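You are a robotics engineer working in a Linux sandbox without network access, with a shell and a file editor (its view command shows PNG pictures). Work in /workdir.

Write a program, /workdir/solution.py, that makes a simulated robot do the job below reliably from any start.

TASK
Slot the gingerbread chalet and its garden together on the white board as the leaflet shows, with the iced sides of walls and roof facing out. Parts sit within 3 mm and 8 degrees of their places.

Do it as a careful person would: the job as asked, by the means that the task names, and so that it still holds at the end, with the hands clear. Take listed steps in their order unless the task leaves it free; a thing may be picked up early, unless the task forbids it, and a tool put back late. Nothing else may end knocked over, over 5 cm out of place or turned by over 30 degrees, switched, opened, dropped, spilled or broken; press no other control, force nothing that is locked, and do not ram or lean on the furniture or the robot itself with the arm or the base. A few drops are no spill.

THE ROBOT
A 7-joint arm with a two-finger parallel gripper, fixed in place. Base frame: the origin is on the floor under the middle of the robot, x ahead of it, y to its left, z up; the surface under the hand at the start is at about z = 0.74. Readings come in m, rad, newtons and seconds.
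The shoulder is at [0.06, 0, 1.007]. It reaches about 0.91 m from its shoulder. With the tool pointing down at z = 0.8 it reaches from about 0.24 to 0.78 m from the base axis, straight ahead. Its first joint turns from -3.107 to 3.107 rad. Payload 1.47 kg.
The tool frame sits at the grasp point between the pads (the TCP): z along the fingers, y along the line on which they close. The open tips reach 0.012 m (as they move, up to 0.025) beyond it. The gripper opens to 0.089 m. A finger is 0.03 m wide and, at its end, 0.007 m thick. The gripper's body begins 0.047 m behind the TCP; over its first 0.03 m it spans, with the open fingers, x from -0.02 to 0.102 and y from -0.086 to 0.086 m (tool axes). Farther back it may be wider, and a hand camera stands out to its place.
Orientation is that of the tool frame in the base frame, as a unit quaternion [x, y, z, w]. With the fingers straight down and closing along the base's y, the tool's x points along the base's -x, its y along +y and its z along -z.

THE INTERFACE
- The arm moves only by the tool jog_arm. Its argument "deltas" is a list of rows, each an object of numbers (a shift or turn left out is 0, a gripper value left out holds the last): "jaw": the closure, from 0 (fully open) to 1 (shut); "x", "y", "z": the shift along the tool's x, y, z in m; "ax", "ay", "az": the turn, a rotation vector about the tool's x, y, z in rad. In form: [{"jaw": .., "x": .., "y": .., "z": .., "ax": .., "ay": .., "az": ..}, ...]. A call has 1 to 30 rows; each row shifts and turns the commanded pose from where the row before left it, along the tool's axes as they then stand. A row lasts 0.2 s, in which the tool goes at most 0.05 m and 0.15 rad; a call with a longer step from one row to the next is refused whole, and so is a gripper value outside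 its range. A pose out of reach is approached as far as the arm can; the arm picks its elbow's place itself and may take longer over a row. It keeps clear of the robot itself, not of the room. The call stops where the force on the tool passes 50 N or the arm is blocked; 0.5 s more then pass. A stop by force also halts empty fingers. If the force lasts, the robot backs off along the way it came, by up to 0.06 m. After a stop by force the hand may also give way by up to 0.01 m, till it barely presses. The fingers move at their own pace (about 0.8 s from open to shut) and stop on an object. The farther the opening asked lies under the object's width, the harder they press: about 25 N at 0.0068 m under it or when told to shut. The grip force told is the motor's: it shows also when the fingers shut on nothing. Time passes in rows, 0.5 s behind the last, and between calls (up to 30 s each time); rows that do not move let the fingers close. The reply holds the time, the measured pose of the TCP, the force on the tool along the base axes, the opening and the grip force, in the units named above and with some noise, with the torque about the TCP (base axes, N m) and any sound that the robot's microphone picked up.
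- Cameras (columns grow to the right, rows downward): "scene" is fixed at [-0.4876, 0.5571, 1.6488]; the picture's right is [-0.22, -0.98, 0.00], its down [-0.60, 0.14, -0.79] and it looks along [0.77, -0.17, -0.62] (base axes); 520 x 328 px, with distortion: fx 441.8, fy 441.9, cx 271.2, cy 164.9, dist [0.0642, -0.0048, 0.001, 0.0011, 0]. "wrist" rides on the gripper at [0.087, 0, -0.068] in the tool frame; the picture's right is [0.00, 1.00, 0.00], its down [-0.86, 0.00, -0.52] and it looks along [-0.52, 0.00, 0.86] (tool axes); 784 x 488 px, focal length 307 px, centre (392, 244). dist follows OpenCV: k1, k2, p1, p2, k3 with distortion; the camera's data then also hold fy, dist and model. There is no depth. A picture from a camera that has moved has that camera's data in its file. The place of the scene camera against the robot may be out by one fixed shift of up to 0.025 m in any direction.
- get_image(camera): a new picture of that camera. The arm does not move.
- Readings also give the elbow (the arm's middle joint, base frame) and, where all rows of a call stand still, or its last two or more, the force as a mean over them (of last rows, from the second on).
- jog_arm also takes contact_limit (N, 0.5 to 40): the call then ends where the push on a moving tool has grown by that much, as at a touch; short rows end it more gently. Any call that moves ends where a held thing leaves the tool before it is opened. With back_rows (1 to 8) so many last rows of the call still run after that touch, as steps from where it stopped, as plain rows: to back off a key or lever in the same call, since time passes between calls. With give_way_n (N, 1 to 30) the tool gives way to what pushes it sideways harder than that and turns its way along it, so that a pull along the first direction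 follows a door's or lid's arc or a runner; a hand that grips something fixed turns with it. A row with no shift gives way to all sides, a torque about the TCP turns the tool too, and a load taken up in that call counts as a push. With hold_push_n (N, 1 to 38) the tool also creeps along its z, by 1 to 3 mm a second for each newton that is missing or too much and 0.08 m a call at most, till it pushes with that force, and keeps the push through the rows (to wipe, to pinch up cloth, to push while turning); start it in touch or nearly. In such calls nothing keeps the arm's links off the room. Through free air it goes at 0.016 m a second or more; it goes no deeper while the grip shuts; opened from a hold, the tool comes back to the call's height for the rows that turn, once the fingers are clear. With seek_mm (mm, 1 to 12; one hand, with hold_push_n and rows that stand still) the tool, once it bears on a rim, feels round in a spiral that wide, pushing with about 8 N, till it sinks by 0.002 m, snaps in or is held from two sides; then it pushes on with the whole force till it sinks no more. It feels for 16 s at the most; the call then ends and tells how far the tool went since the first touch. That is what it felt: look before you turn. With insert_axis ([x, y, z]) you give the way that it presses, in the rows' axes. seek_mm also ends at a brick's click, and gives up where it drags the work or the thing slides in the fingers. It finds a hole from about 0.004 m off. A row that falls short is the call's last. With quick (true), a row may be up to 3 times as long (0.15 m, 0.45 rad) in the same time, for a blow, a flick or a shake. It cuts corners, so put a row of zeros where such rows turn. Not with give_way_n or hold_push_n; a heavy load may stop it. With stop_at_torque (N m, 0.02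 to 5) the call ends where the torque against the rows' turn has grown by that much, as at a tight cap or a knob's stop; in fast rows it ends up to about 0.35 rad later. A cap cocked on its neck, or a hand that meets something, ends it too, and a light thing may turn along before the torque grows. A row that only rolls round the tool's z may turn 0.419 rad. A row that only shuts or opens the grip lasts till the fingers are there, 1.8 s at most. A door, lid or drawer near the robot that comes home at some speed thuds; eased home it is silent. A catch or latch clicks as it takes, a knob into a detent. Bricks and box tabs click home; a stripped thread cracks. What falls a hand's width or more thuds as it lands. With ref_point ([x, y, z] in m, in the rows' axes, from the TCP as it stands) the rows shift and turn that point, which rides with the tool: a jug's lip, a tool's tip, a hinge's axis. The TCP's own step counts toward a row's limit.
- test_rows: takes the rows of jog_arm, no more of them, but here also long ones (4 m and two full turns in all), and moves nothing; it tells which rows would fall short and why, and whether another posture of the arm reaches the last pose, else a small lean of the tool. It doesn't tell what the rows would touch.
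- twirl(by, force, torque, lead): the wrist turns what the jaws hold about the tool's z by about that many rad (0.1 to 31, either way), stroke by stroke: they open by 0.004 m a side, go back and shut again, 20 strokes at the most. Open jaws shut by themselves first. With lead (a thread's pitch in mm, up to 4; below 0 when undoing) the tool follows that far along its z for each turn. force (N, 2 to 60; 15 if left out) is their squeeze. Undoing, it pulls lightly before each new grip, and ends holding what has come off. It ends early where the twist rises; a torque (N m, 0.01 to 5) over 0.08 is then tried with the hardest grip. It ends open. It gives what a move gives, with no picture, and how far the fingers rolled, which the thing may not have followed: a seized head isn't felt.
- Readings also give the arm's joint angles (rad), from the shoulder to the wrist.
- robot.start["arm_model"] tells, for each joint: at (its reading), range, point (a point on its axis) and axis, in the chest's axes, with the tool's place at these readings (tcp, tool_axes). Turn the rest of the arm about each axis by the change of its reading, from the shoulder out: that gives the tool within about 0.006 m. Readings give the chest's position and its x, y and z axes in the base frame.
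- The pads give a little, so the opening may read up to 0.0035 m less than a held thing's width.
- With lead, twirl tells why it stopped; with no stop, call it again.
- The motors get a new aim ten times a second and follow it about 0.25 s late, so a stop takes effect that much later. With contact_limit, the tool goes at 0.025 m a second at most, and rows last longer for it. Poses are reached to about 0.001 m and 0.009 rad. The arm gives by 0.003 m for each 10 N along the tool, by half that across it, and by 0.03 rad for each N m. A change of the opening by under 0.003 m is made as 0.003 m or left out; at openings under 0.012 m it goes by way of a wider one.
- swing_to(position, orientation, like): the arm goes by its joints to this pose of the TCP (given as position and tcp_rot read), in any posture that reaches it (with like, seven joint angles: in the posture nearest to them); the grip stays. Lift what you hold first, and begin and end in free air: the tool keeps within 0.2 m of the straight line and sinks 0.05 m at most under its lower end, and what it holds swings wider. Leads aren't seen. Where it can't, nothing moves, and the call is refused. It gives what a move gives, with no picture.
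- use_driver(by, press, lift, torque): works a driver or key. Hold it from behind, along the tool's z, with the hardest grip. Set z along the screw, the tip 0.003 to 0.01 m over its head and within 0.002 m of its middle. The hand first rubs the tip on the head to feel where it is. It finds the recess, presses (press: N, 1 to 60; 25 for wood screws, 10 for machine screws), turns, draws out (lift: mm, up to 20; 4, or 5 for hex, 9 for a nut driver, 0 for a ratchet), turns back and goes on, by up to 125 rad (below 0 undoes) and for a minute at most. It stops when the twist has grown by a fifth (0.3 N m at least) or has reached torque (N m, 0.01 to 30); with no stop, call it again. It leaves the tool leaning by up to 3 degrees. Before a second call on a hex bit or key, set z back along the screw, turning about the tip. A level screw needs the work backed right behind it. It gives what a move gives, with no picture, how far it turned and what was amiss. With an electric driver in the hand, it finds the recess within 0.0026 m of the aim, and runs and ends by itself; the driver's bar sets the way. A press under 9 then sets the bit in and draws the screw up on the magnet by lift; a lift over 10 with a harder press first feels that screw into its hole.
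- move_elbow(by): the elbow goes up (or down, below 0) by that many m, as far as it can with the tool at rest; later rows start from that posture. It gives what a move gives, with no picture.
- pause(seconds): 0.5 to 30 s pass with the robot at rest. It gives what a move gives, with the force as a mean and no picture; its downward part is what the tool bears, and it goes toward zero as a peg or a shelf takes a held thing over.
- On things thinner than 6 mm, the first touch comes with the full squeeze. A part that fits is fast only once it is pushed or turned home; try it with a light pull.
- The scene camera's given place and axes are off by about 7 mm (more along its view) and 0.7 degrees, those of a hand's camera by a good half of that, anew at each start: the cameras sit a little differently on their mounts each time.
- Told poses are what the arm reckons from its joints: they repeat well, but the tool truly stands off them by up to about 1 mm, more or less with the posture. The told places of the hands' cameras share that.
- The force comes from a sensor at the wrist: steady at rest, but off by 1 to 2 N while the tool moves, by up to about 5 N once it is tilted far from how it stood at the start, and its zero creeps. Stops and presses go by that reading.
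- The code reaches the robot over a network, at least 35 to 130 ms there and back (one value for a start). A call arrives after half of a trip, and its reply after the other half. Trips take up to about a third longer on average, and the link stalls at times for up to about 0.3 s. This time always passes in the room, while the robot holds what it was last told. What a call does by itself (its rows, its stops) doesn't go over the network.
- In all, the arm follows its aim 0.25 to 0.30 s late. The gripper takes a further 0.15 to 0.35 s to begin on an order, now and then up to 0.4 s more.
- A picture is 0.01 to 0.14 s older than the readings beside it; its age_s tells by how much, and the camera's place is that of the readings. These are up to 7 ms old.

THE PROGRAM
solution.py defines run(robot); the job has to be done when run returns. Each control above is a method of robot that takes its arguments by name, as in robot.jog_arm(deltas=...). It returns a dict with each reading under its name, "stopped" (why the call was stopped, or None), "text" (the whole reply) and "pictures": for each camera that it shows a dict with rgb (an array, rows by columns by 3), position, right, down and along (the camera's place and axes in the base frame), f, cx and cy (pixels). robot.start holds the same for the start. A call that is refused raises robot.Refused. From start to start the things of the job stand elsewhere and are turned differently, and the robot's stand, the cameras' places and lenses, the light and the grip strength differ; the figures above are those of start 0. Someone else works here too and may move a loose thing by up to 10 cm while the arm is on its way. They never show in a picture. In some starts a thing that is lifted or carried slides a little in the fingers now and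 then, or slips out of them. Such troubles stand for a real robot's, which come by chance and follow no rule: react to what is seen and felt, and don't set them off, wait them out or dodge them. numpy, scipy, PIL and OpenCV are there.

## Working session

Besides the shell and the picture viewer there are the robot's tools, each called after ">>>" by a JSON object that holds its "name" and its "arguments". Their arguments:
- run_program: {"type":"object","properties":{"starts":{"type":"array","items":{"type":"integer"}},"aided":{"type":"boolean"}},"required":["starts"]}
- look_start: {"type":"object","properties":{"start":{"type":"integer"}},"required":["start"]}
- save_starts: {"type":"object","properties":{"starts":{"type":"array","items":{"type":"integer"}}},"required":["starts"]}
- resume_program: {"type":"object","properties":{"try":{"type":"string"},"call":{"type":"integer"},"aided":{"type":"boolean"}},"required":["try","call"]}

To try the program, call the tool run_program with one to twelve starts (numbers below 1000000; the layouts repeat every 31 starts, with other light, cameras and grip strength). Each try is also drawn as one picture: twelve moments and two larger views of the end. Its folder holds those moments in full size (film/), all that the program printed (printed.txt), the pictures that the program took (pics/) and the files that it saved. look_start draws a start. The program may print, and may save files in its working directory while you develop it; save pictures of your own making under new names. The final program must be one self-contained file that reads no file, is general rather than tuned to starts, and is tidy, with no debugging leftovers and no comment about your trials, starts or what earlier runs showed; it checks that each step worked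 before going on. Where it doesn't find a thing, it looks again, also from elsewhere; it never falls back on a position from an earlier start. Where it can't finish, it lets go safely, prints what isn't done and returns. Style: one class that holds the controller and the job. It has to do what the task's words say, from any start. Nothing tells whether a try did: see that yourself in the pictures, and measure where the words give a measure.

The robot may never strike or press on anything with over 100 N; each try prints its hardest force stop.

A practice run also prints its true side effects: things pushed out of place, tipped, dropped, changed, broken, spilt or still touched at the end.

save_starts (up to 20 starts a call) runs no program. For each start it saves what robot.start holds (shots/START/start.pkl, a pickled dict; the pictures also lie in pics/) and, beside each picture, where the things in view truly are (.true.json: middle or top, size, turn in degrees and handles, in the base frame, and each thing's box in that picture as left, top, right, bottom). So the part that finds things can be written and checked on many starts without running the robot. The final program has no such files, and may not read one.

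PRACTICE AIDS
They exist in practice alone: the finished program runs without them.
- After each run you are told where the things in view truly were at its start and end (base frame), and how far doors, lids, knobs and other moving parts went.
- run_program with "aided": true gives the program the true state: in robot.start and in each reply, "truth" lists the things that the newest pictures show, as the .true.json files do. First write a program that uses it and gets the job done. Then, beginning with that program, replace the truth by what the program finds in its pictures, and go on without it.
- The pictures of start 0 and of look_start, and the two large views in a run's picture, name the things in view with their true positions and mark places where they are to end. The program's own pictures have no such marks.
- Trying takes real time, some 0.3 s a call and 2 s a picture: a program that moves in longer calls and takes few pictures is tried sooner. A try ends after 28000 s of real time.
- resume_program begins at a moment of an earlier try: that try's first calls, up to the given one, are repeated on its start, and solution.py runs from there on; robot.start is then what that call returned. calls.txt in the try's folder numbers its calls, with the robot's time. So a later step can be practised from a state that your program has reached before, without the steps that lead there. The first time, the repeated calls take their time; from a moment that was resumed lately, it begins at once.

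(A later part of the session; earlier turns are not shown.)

View /workdir/end067.png

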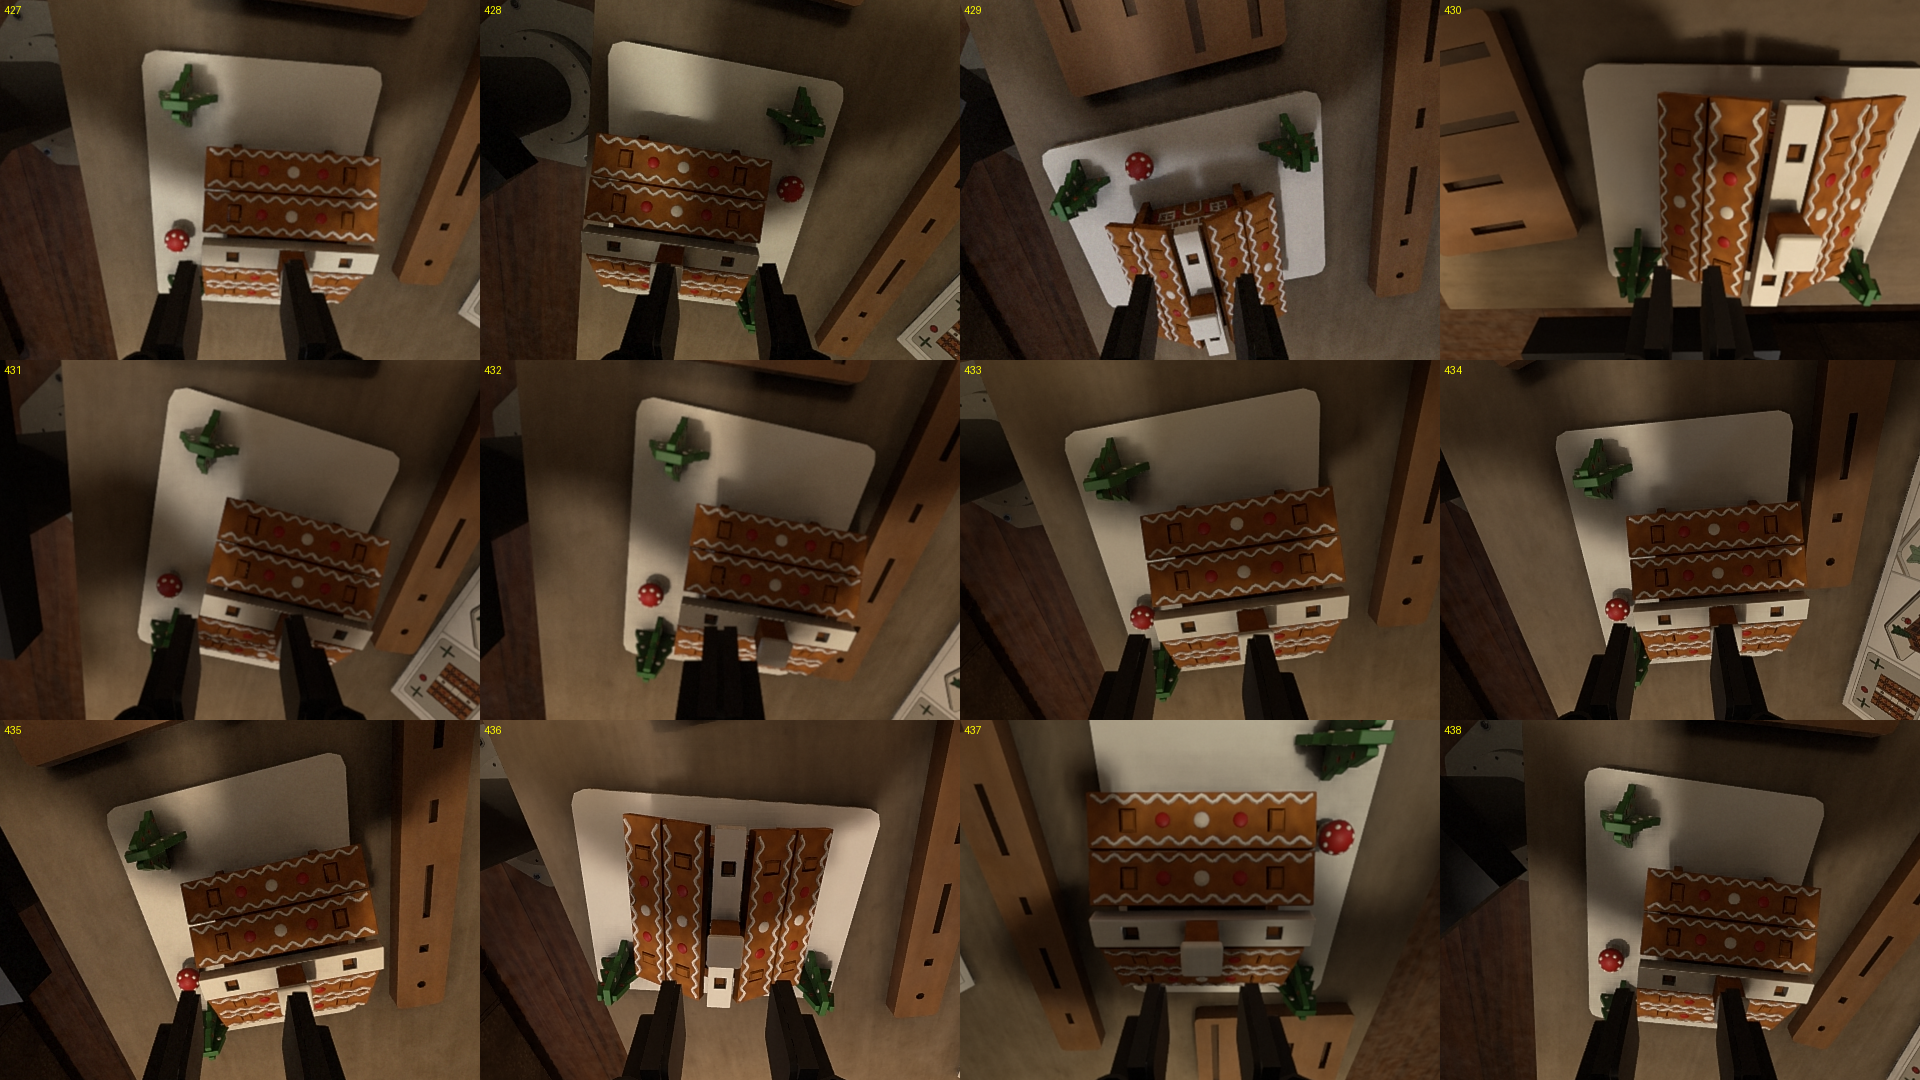

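```bash
cd /workdir && cat > m_wall.py <<'E'
import glob,re,sys
from PIL import Image,ImageDraw
for n in (428,433,438):
    d=f'runs/067_start{n}'
    f=sorted(glob.glob(d+'/pics/*_wrist.png'),key=lambda s:int(re.findall(r'(\d+)_wrist',s)[0]))
    f=[x for x in f if 150<int(re.findall(r'(\d+)_wrist',x)[0])<470][:30]
    M=Image.new('RGB',(392*5,244*6))
    for i,x in enumerate(f):
        im=Image.open(x).convert('RGB').resize((392,244)); ImageDraw.Draw(im).text((4,4),x.split('/')[-1],fill='yellow'); M.paste(im,(392*(i%5),244*(i//5)))
    M.save(f'wall{n}.png')
E
python3 m_wall.py
```

```text
(no output)
```

View /workdir/wall428.png

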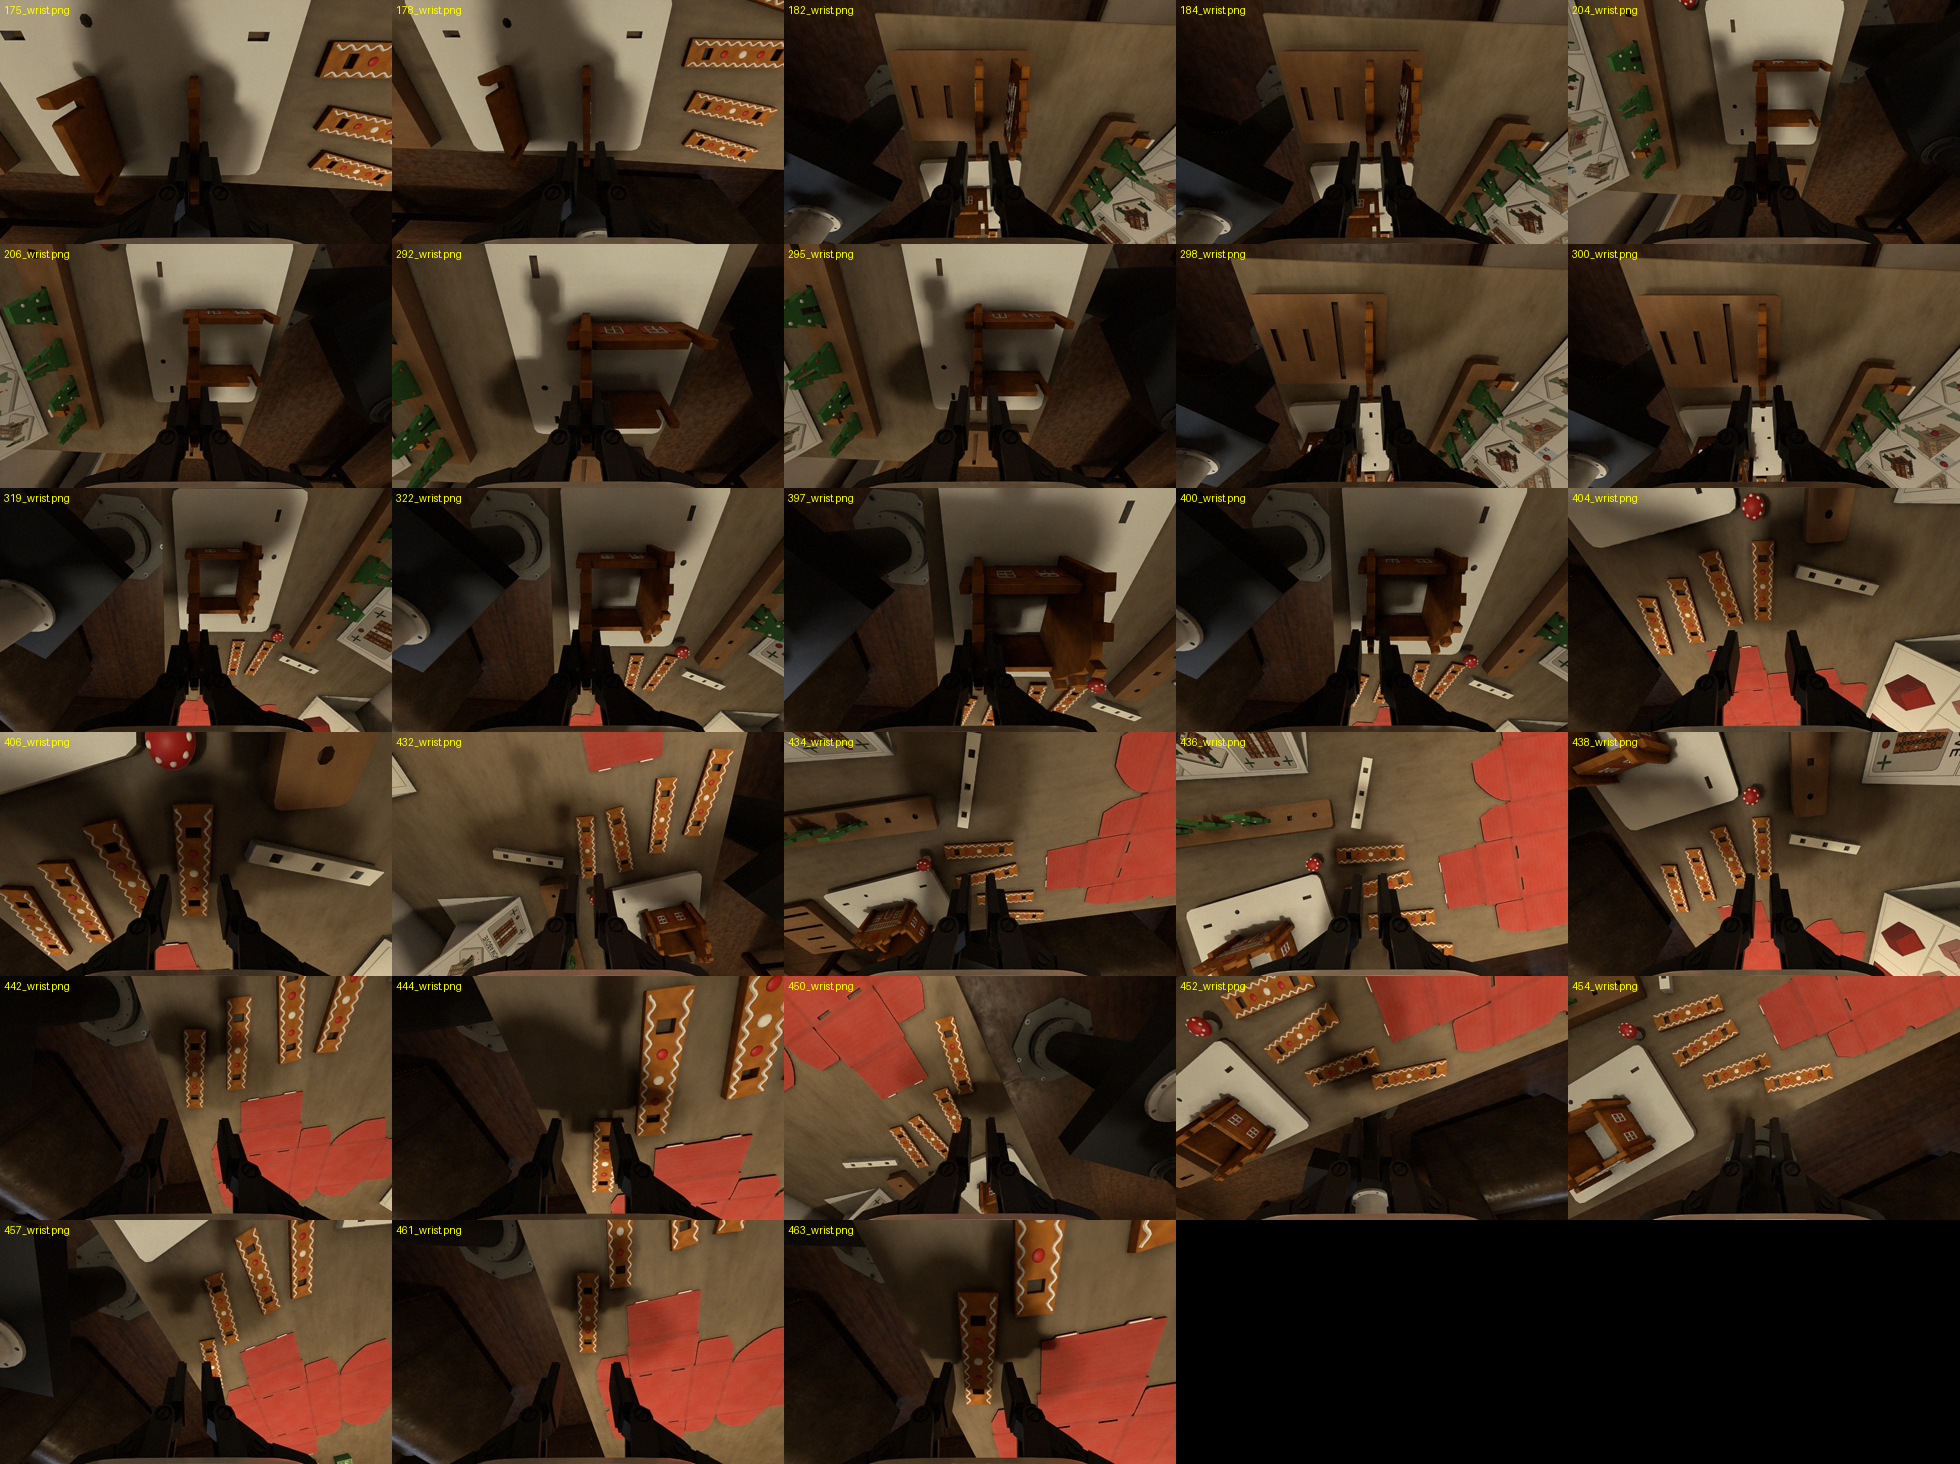

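View /workdir/wall433.png

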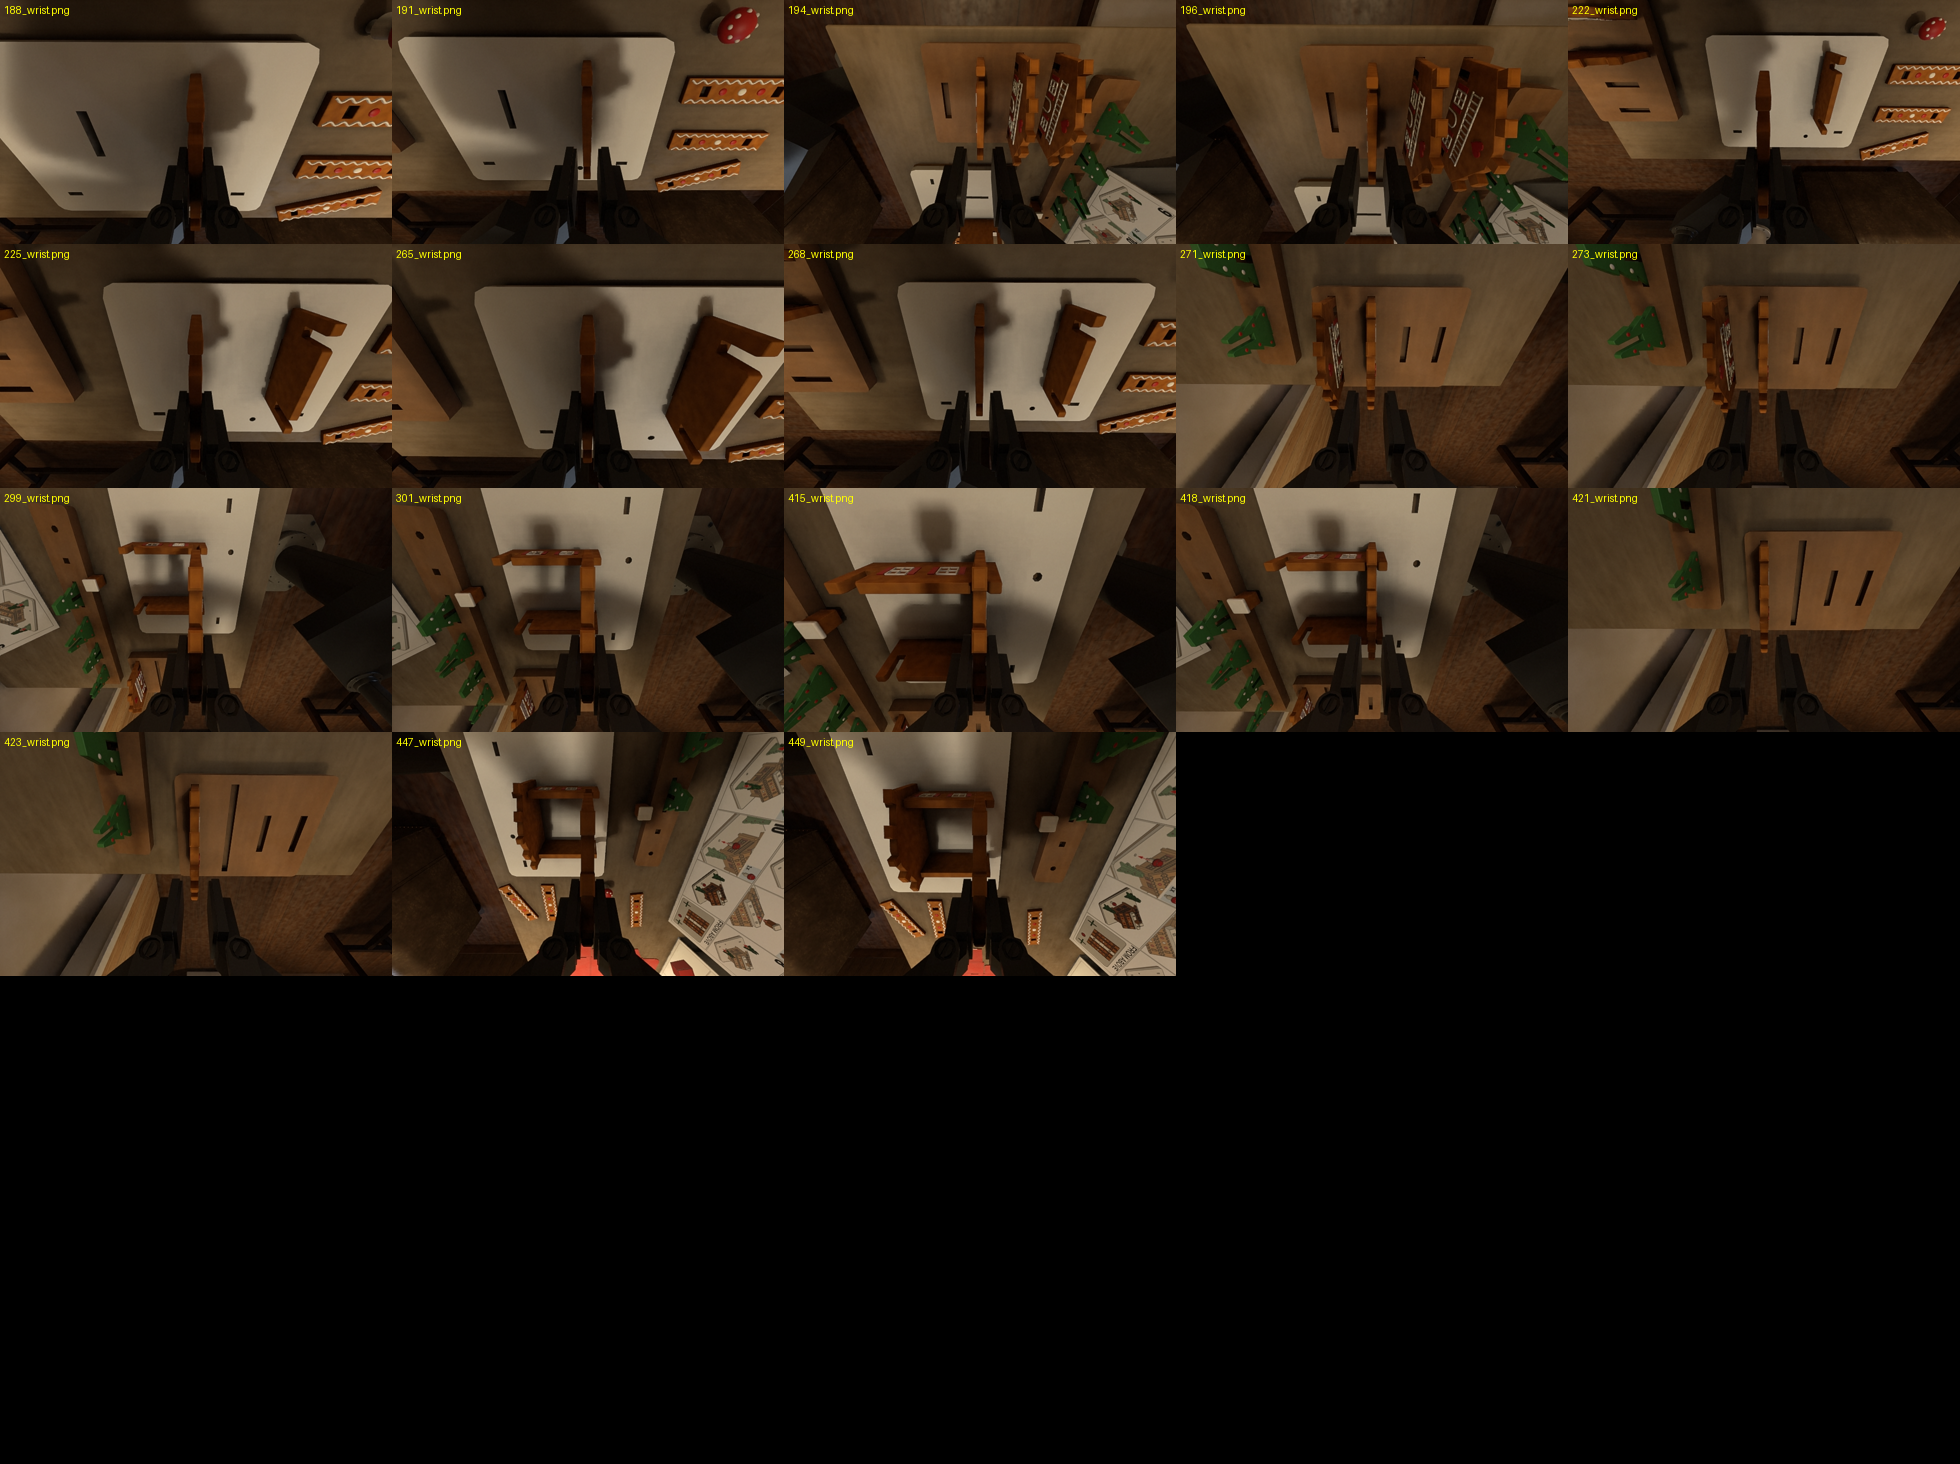

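View /workdir/wall438.png

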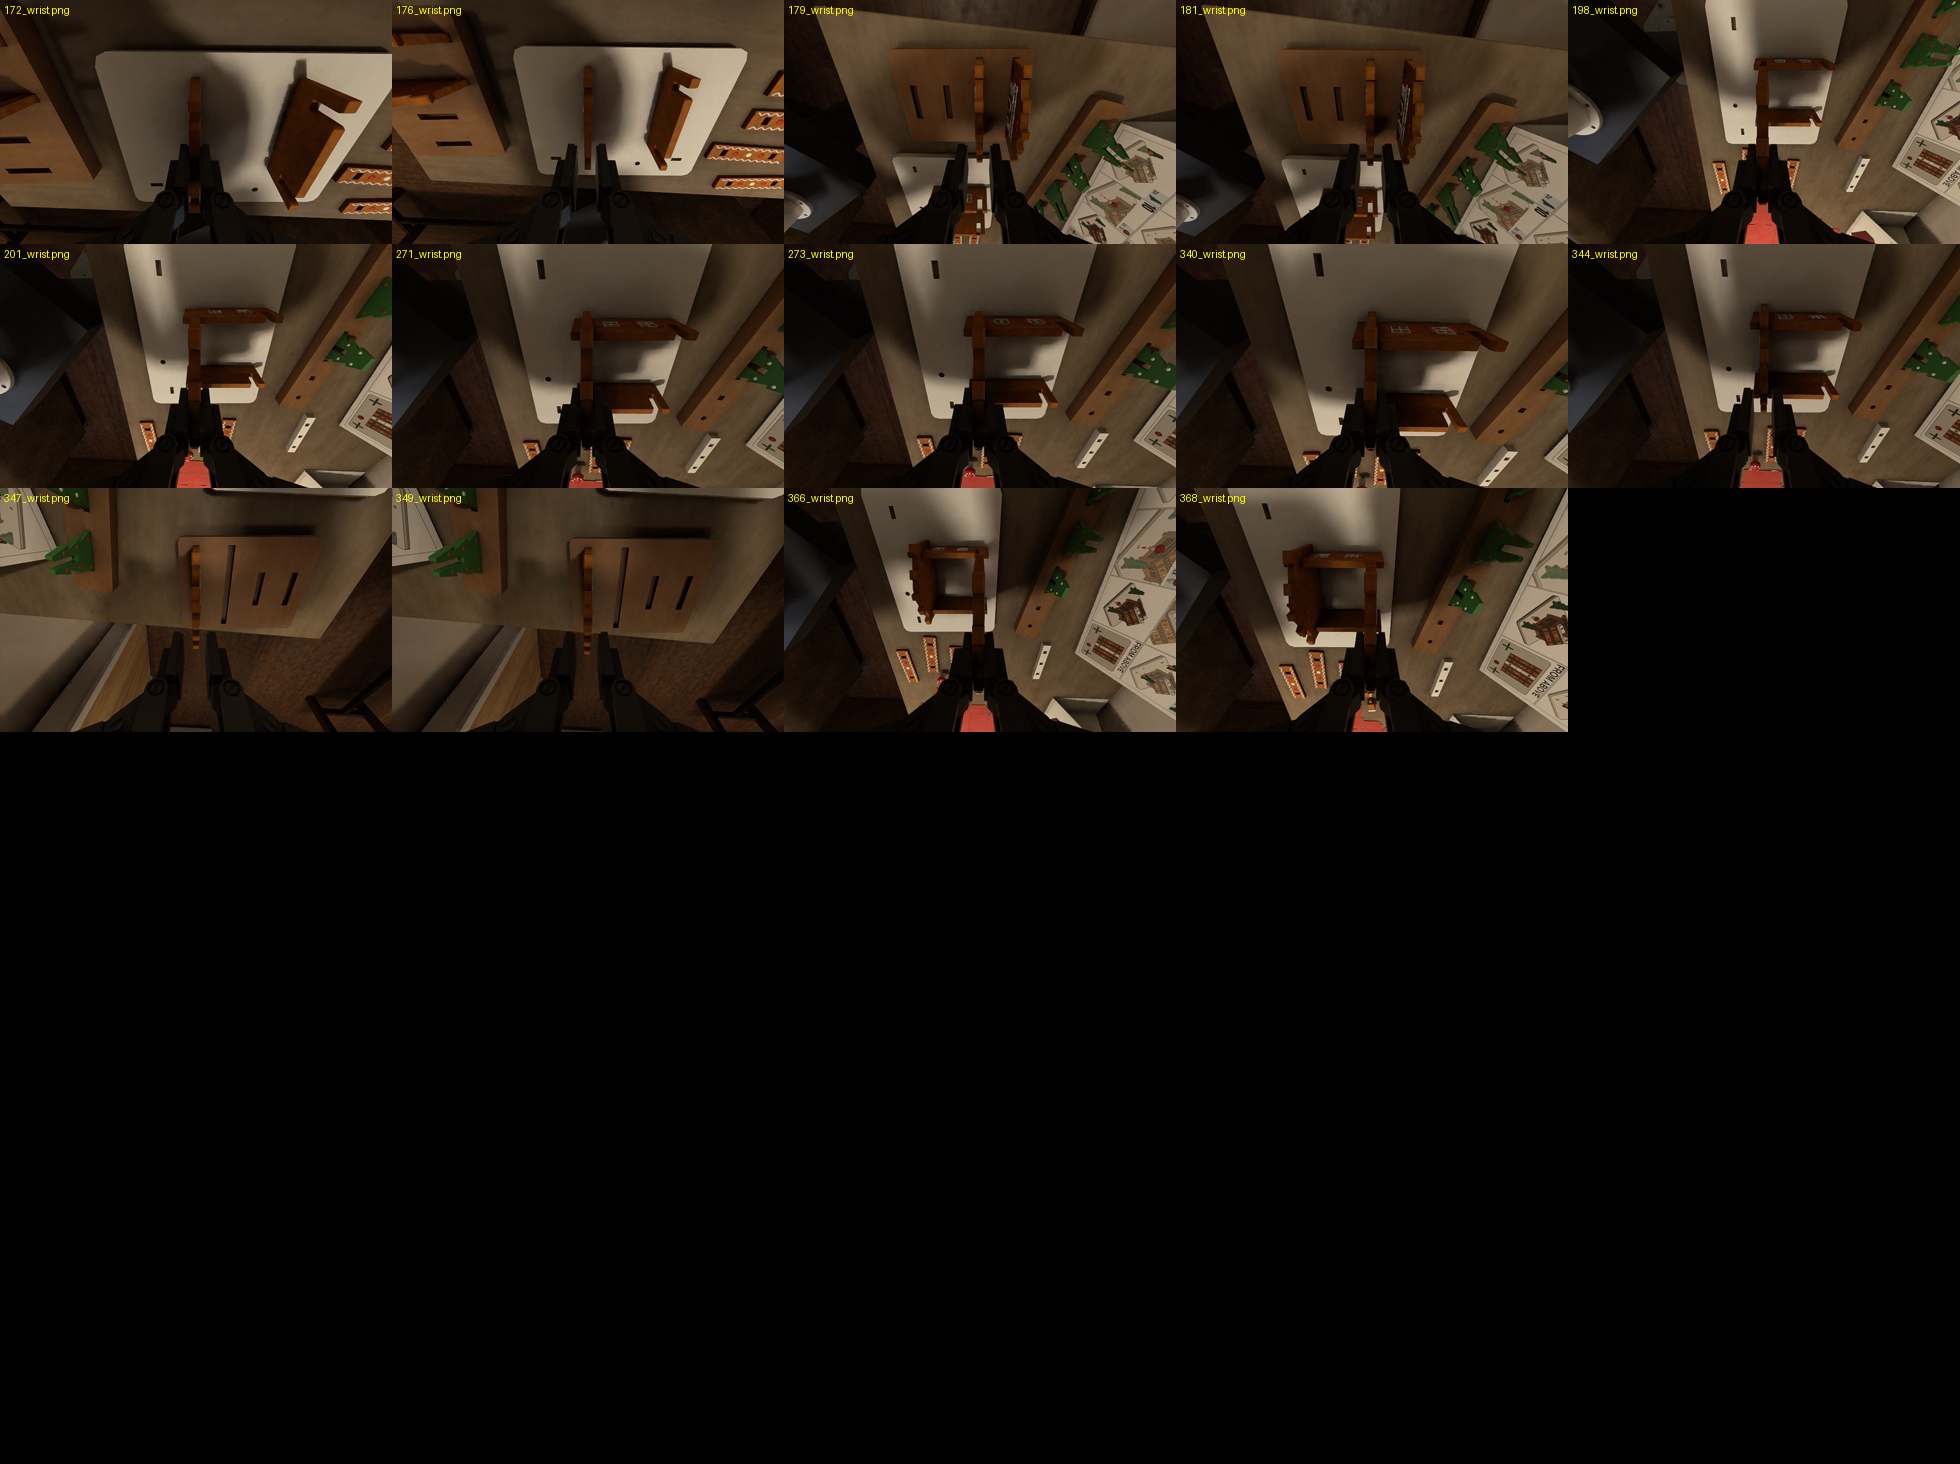

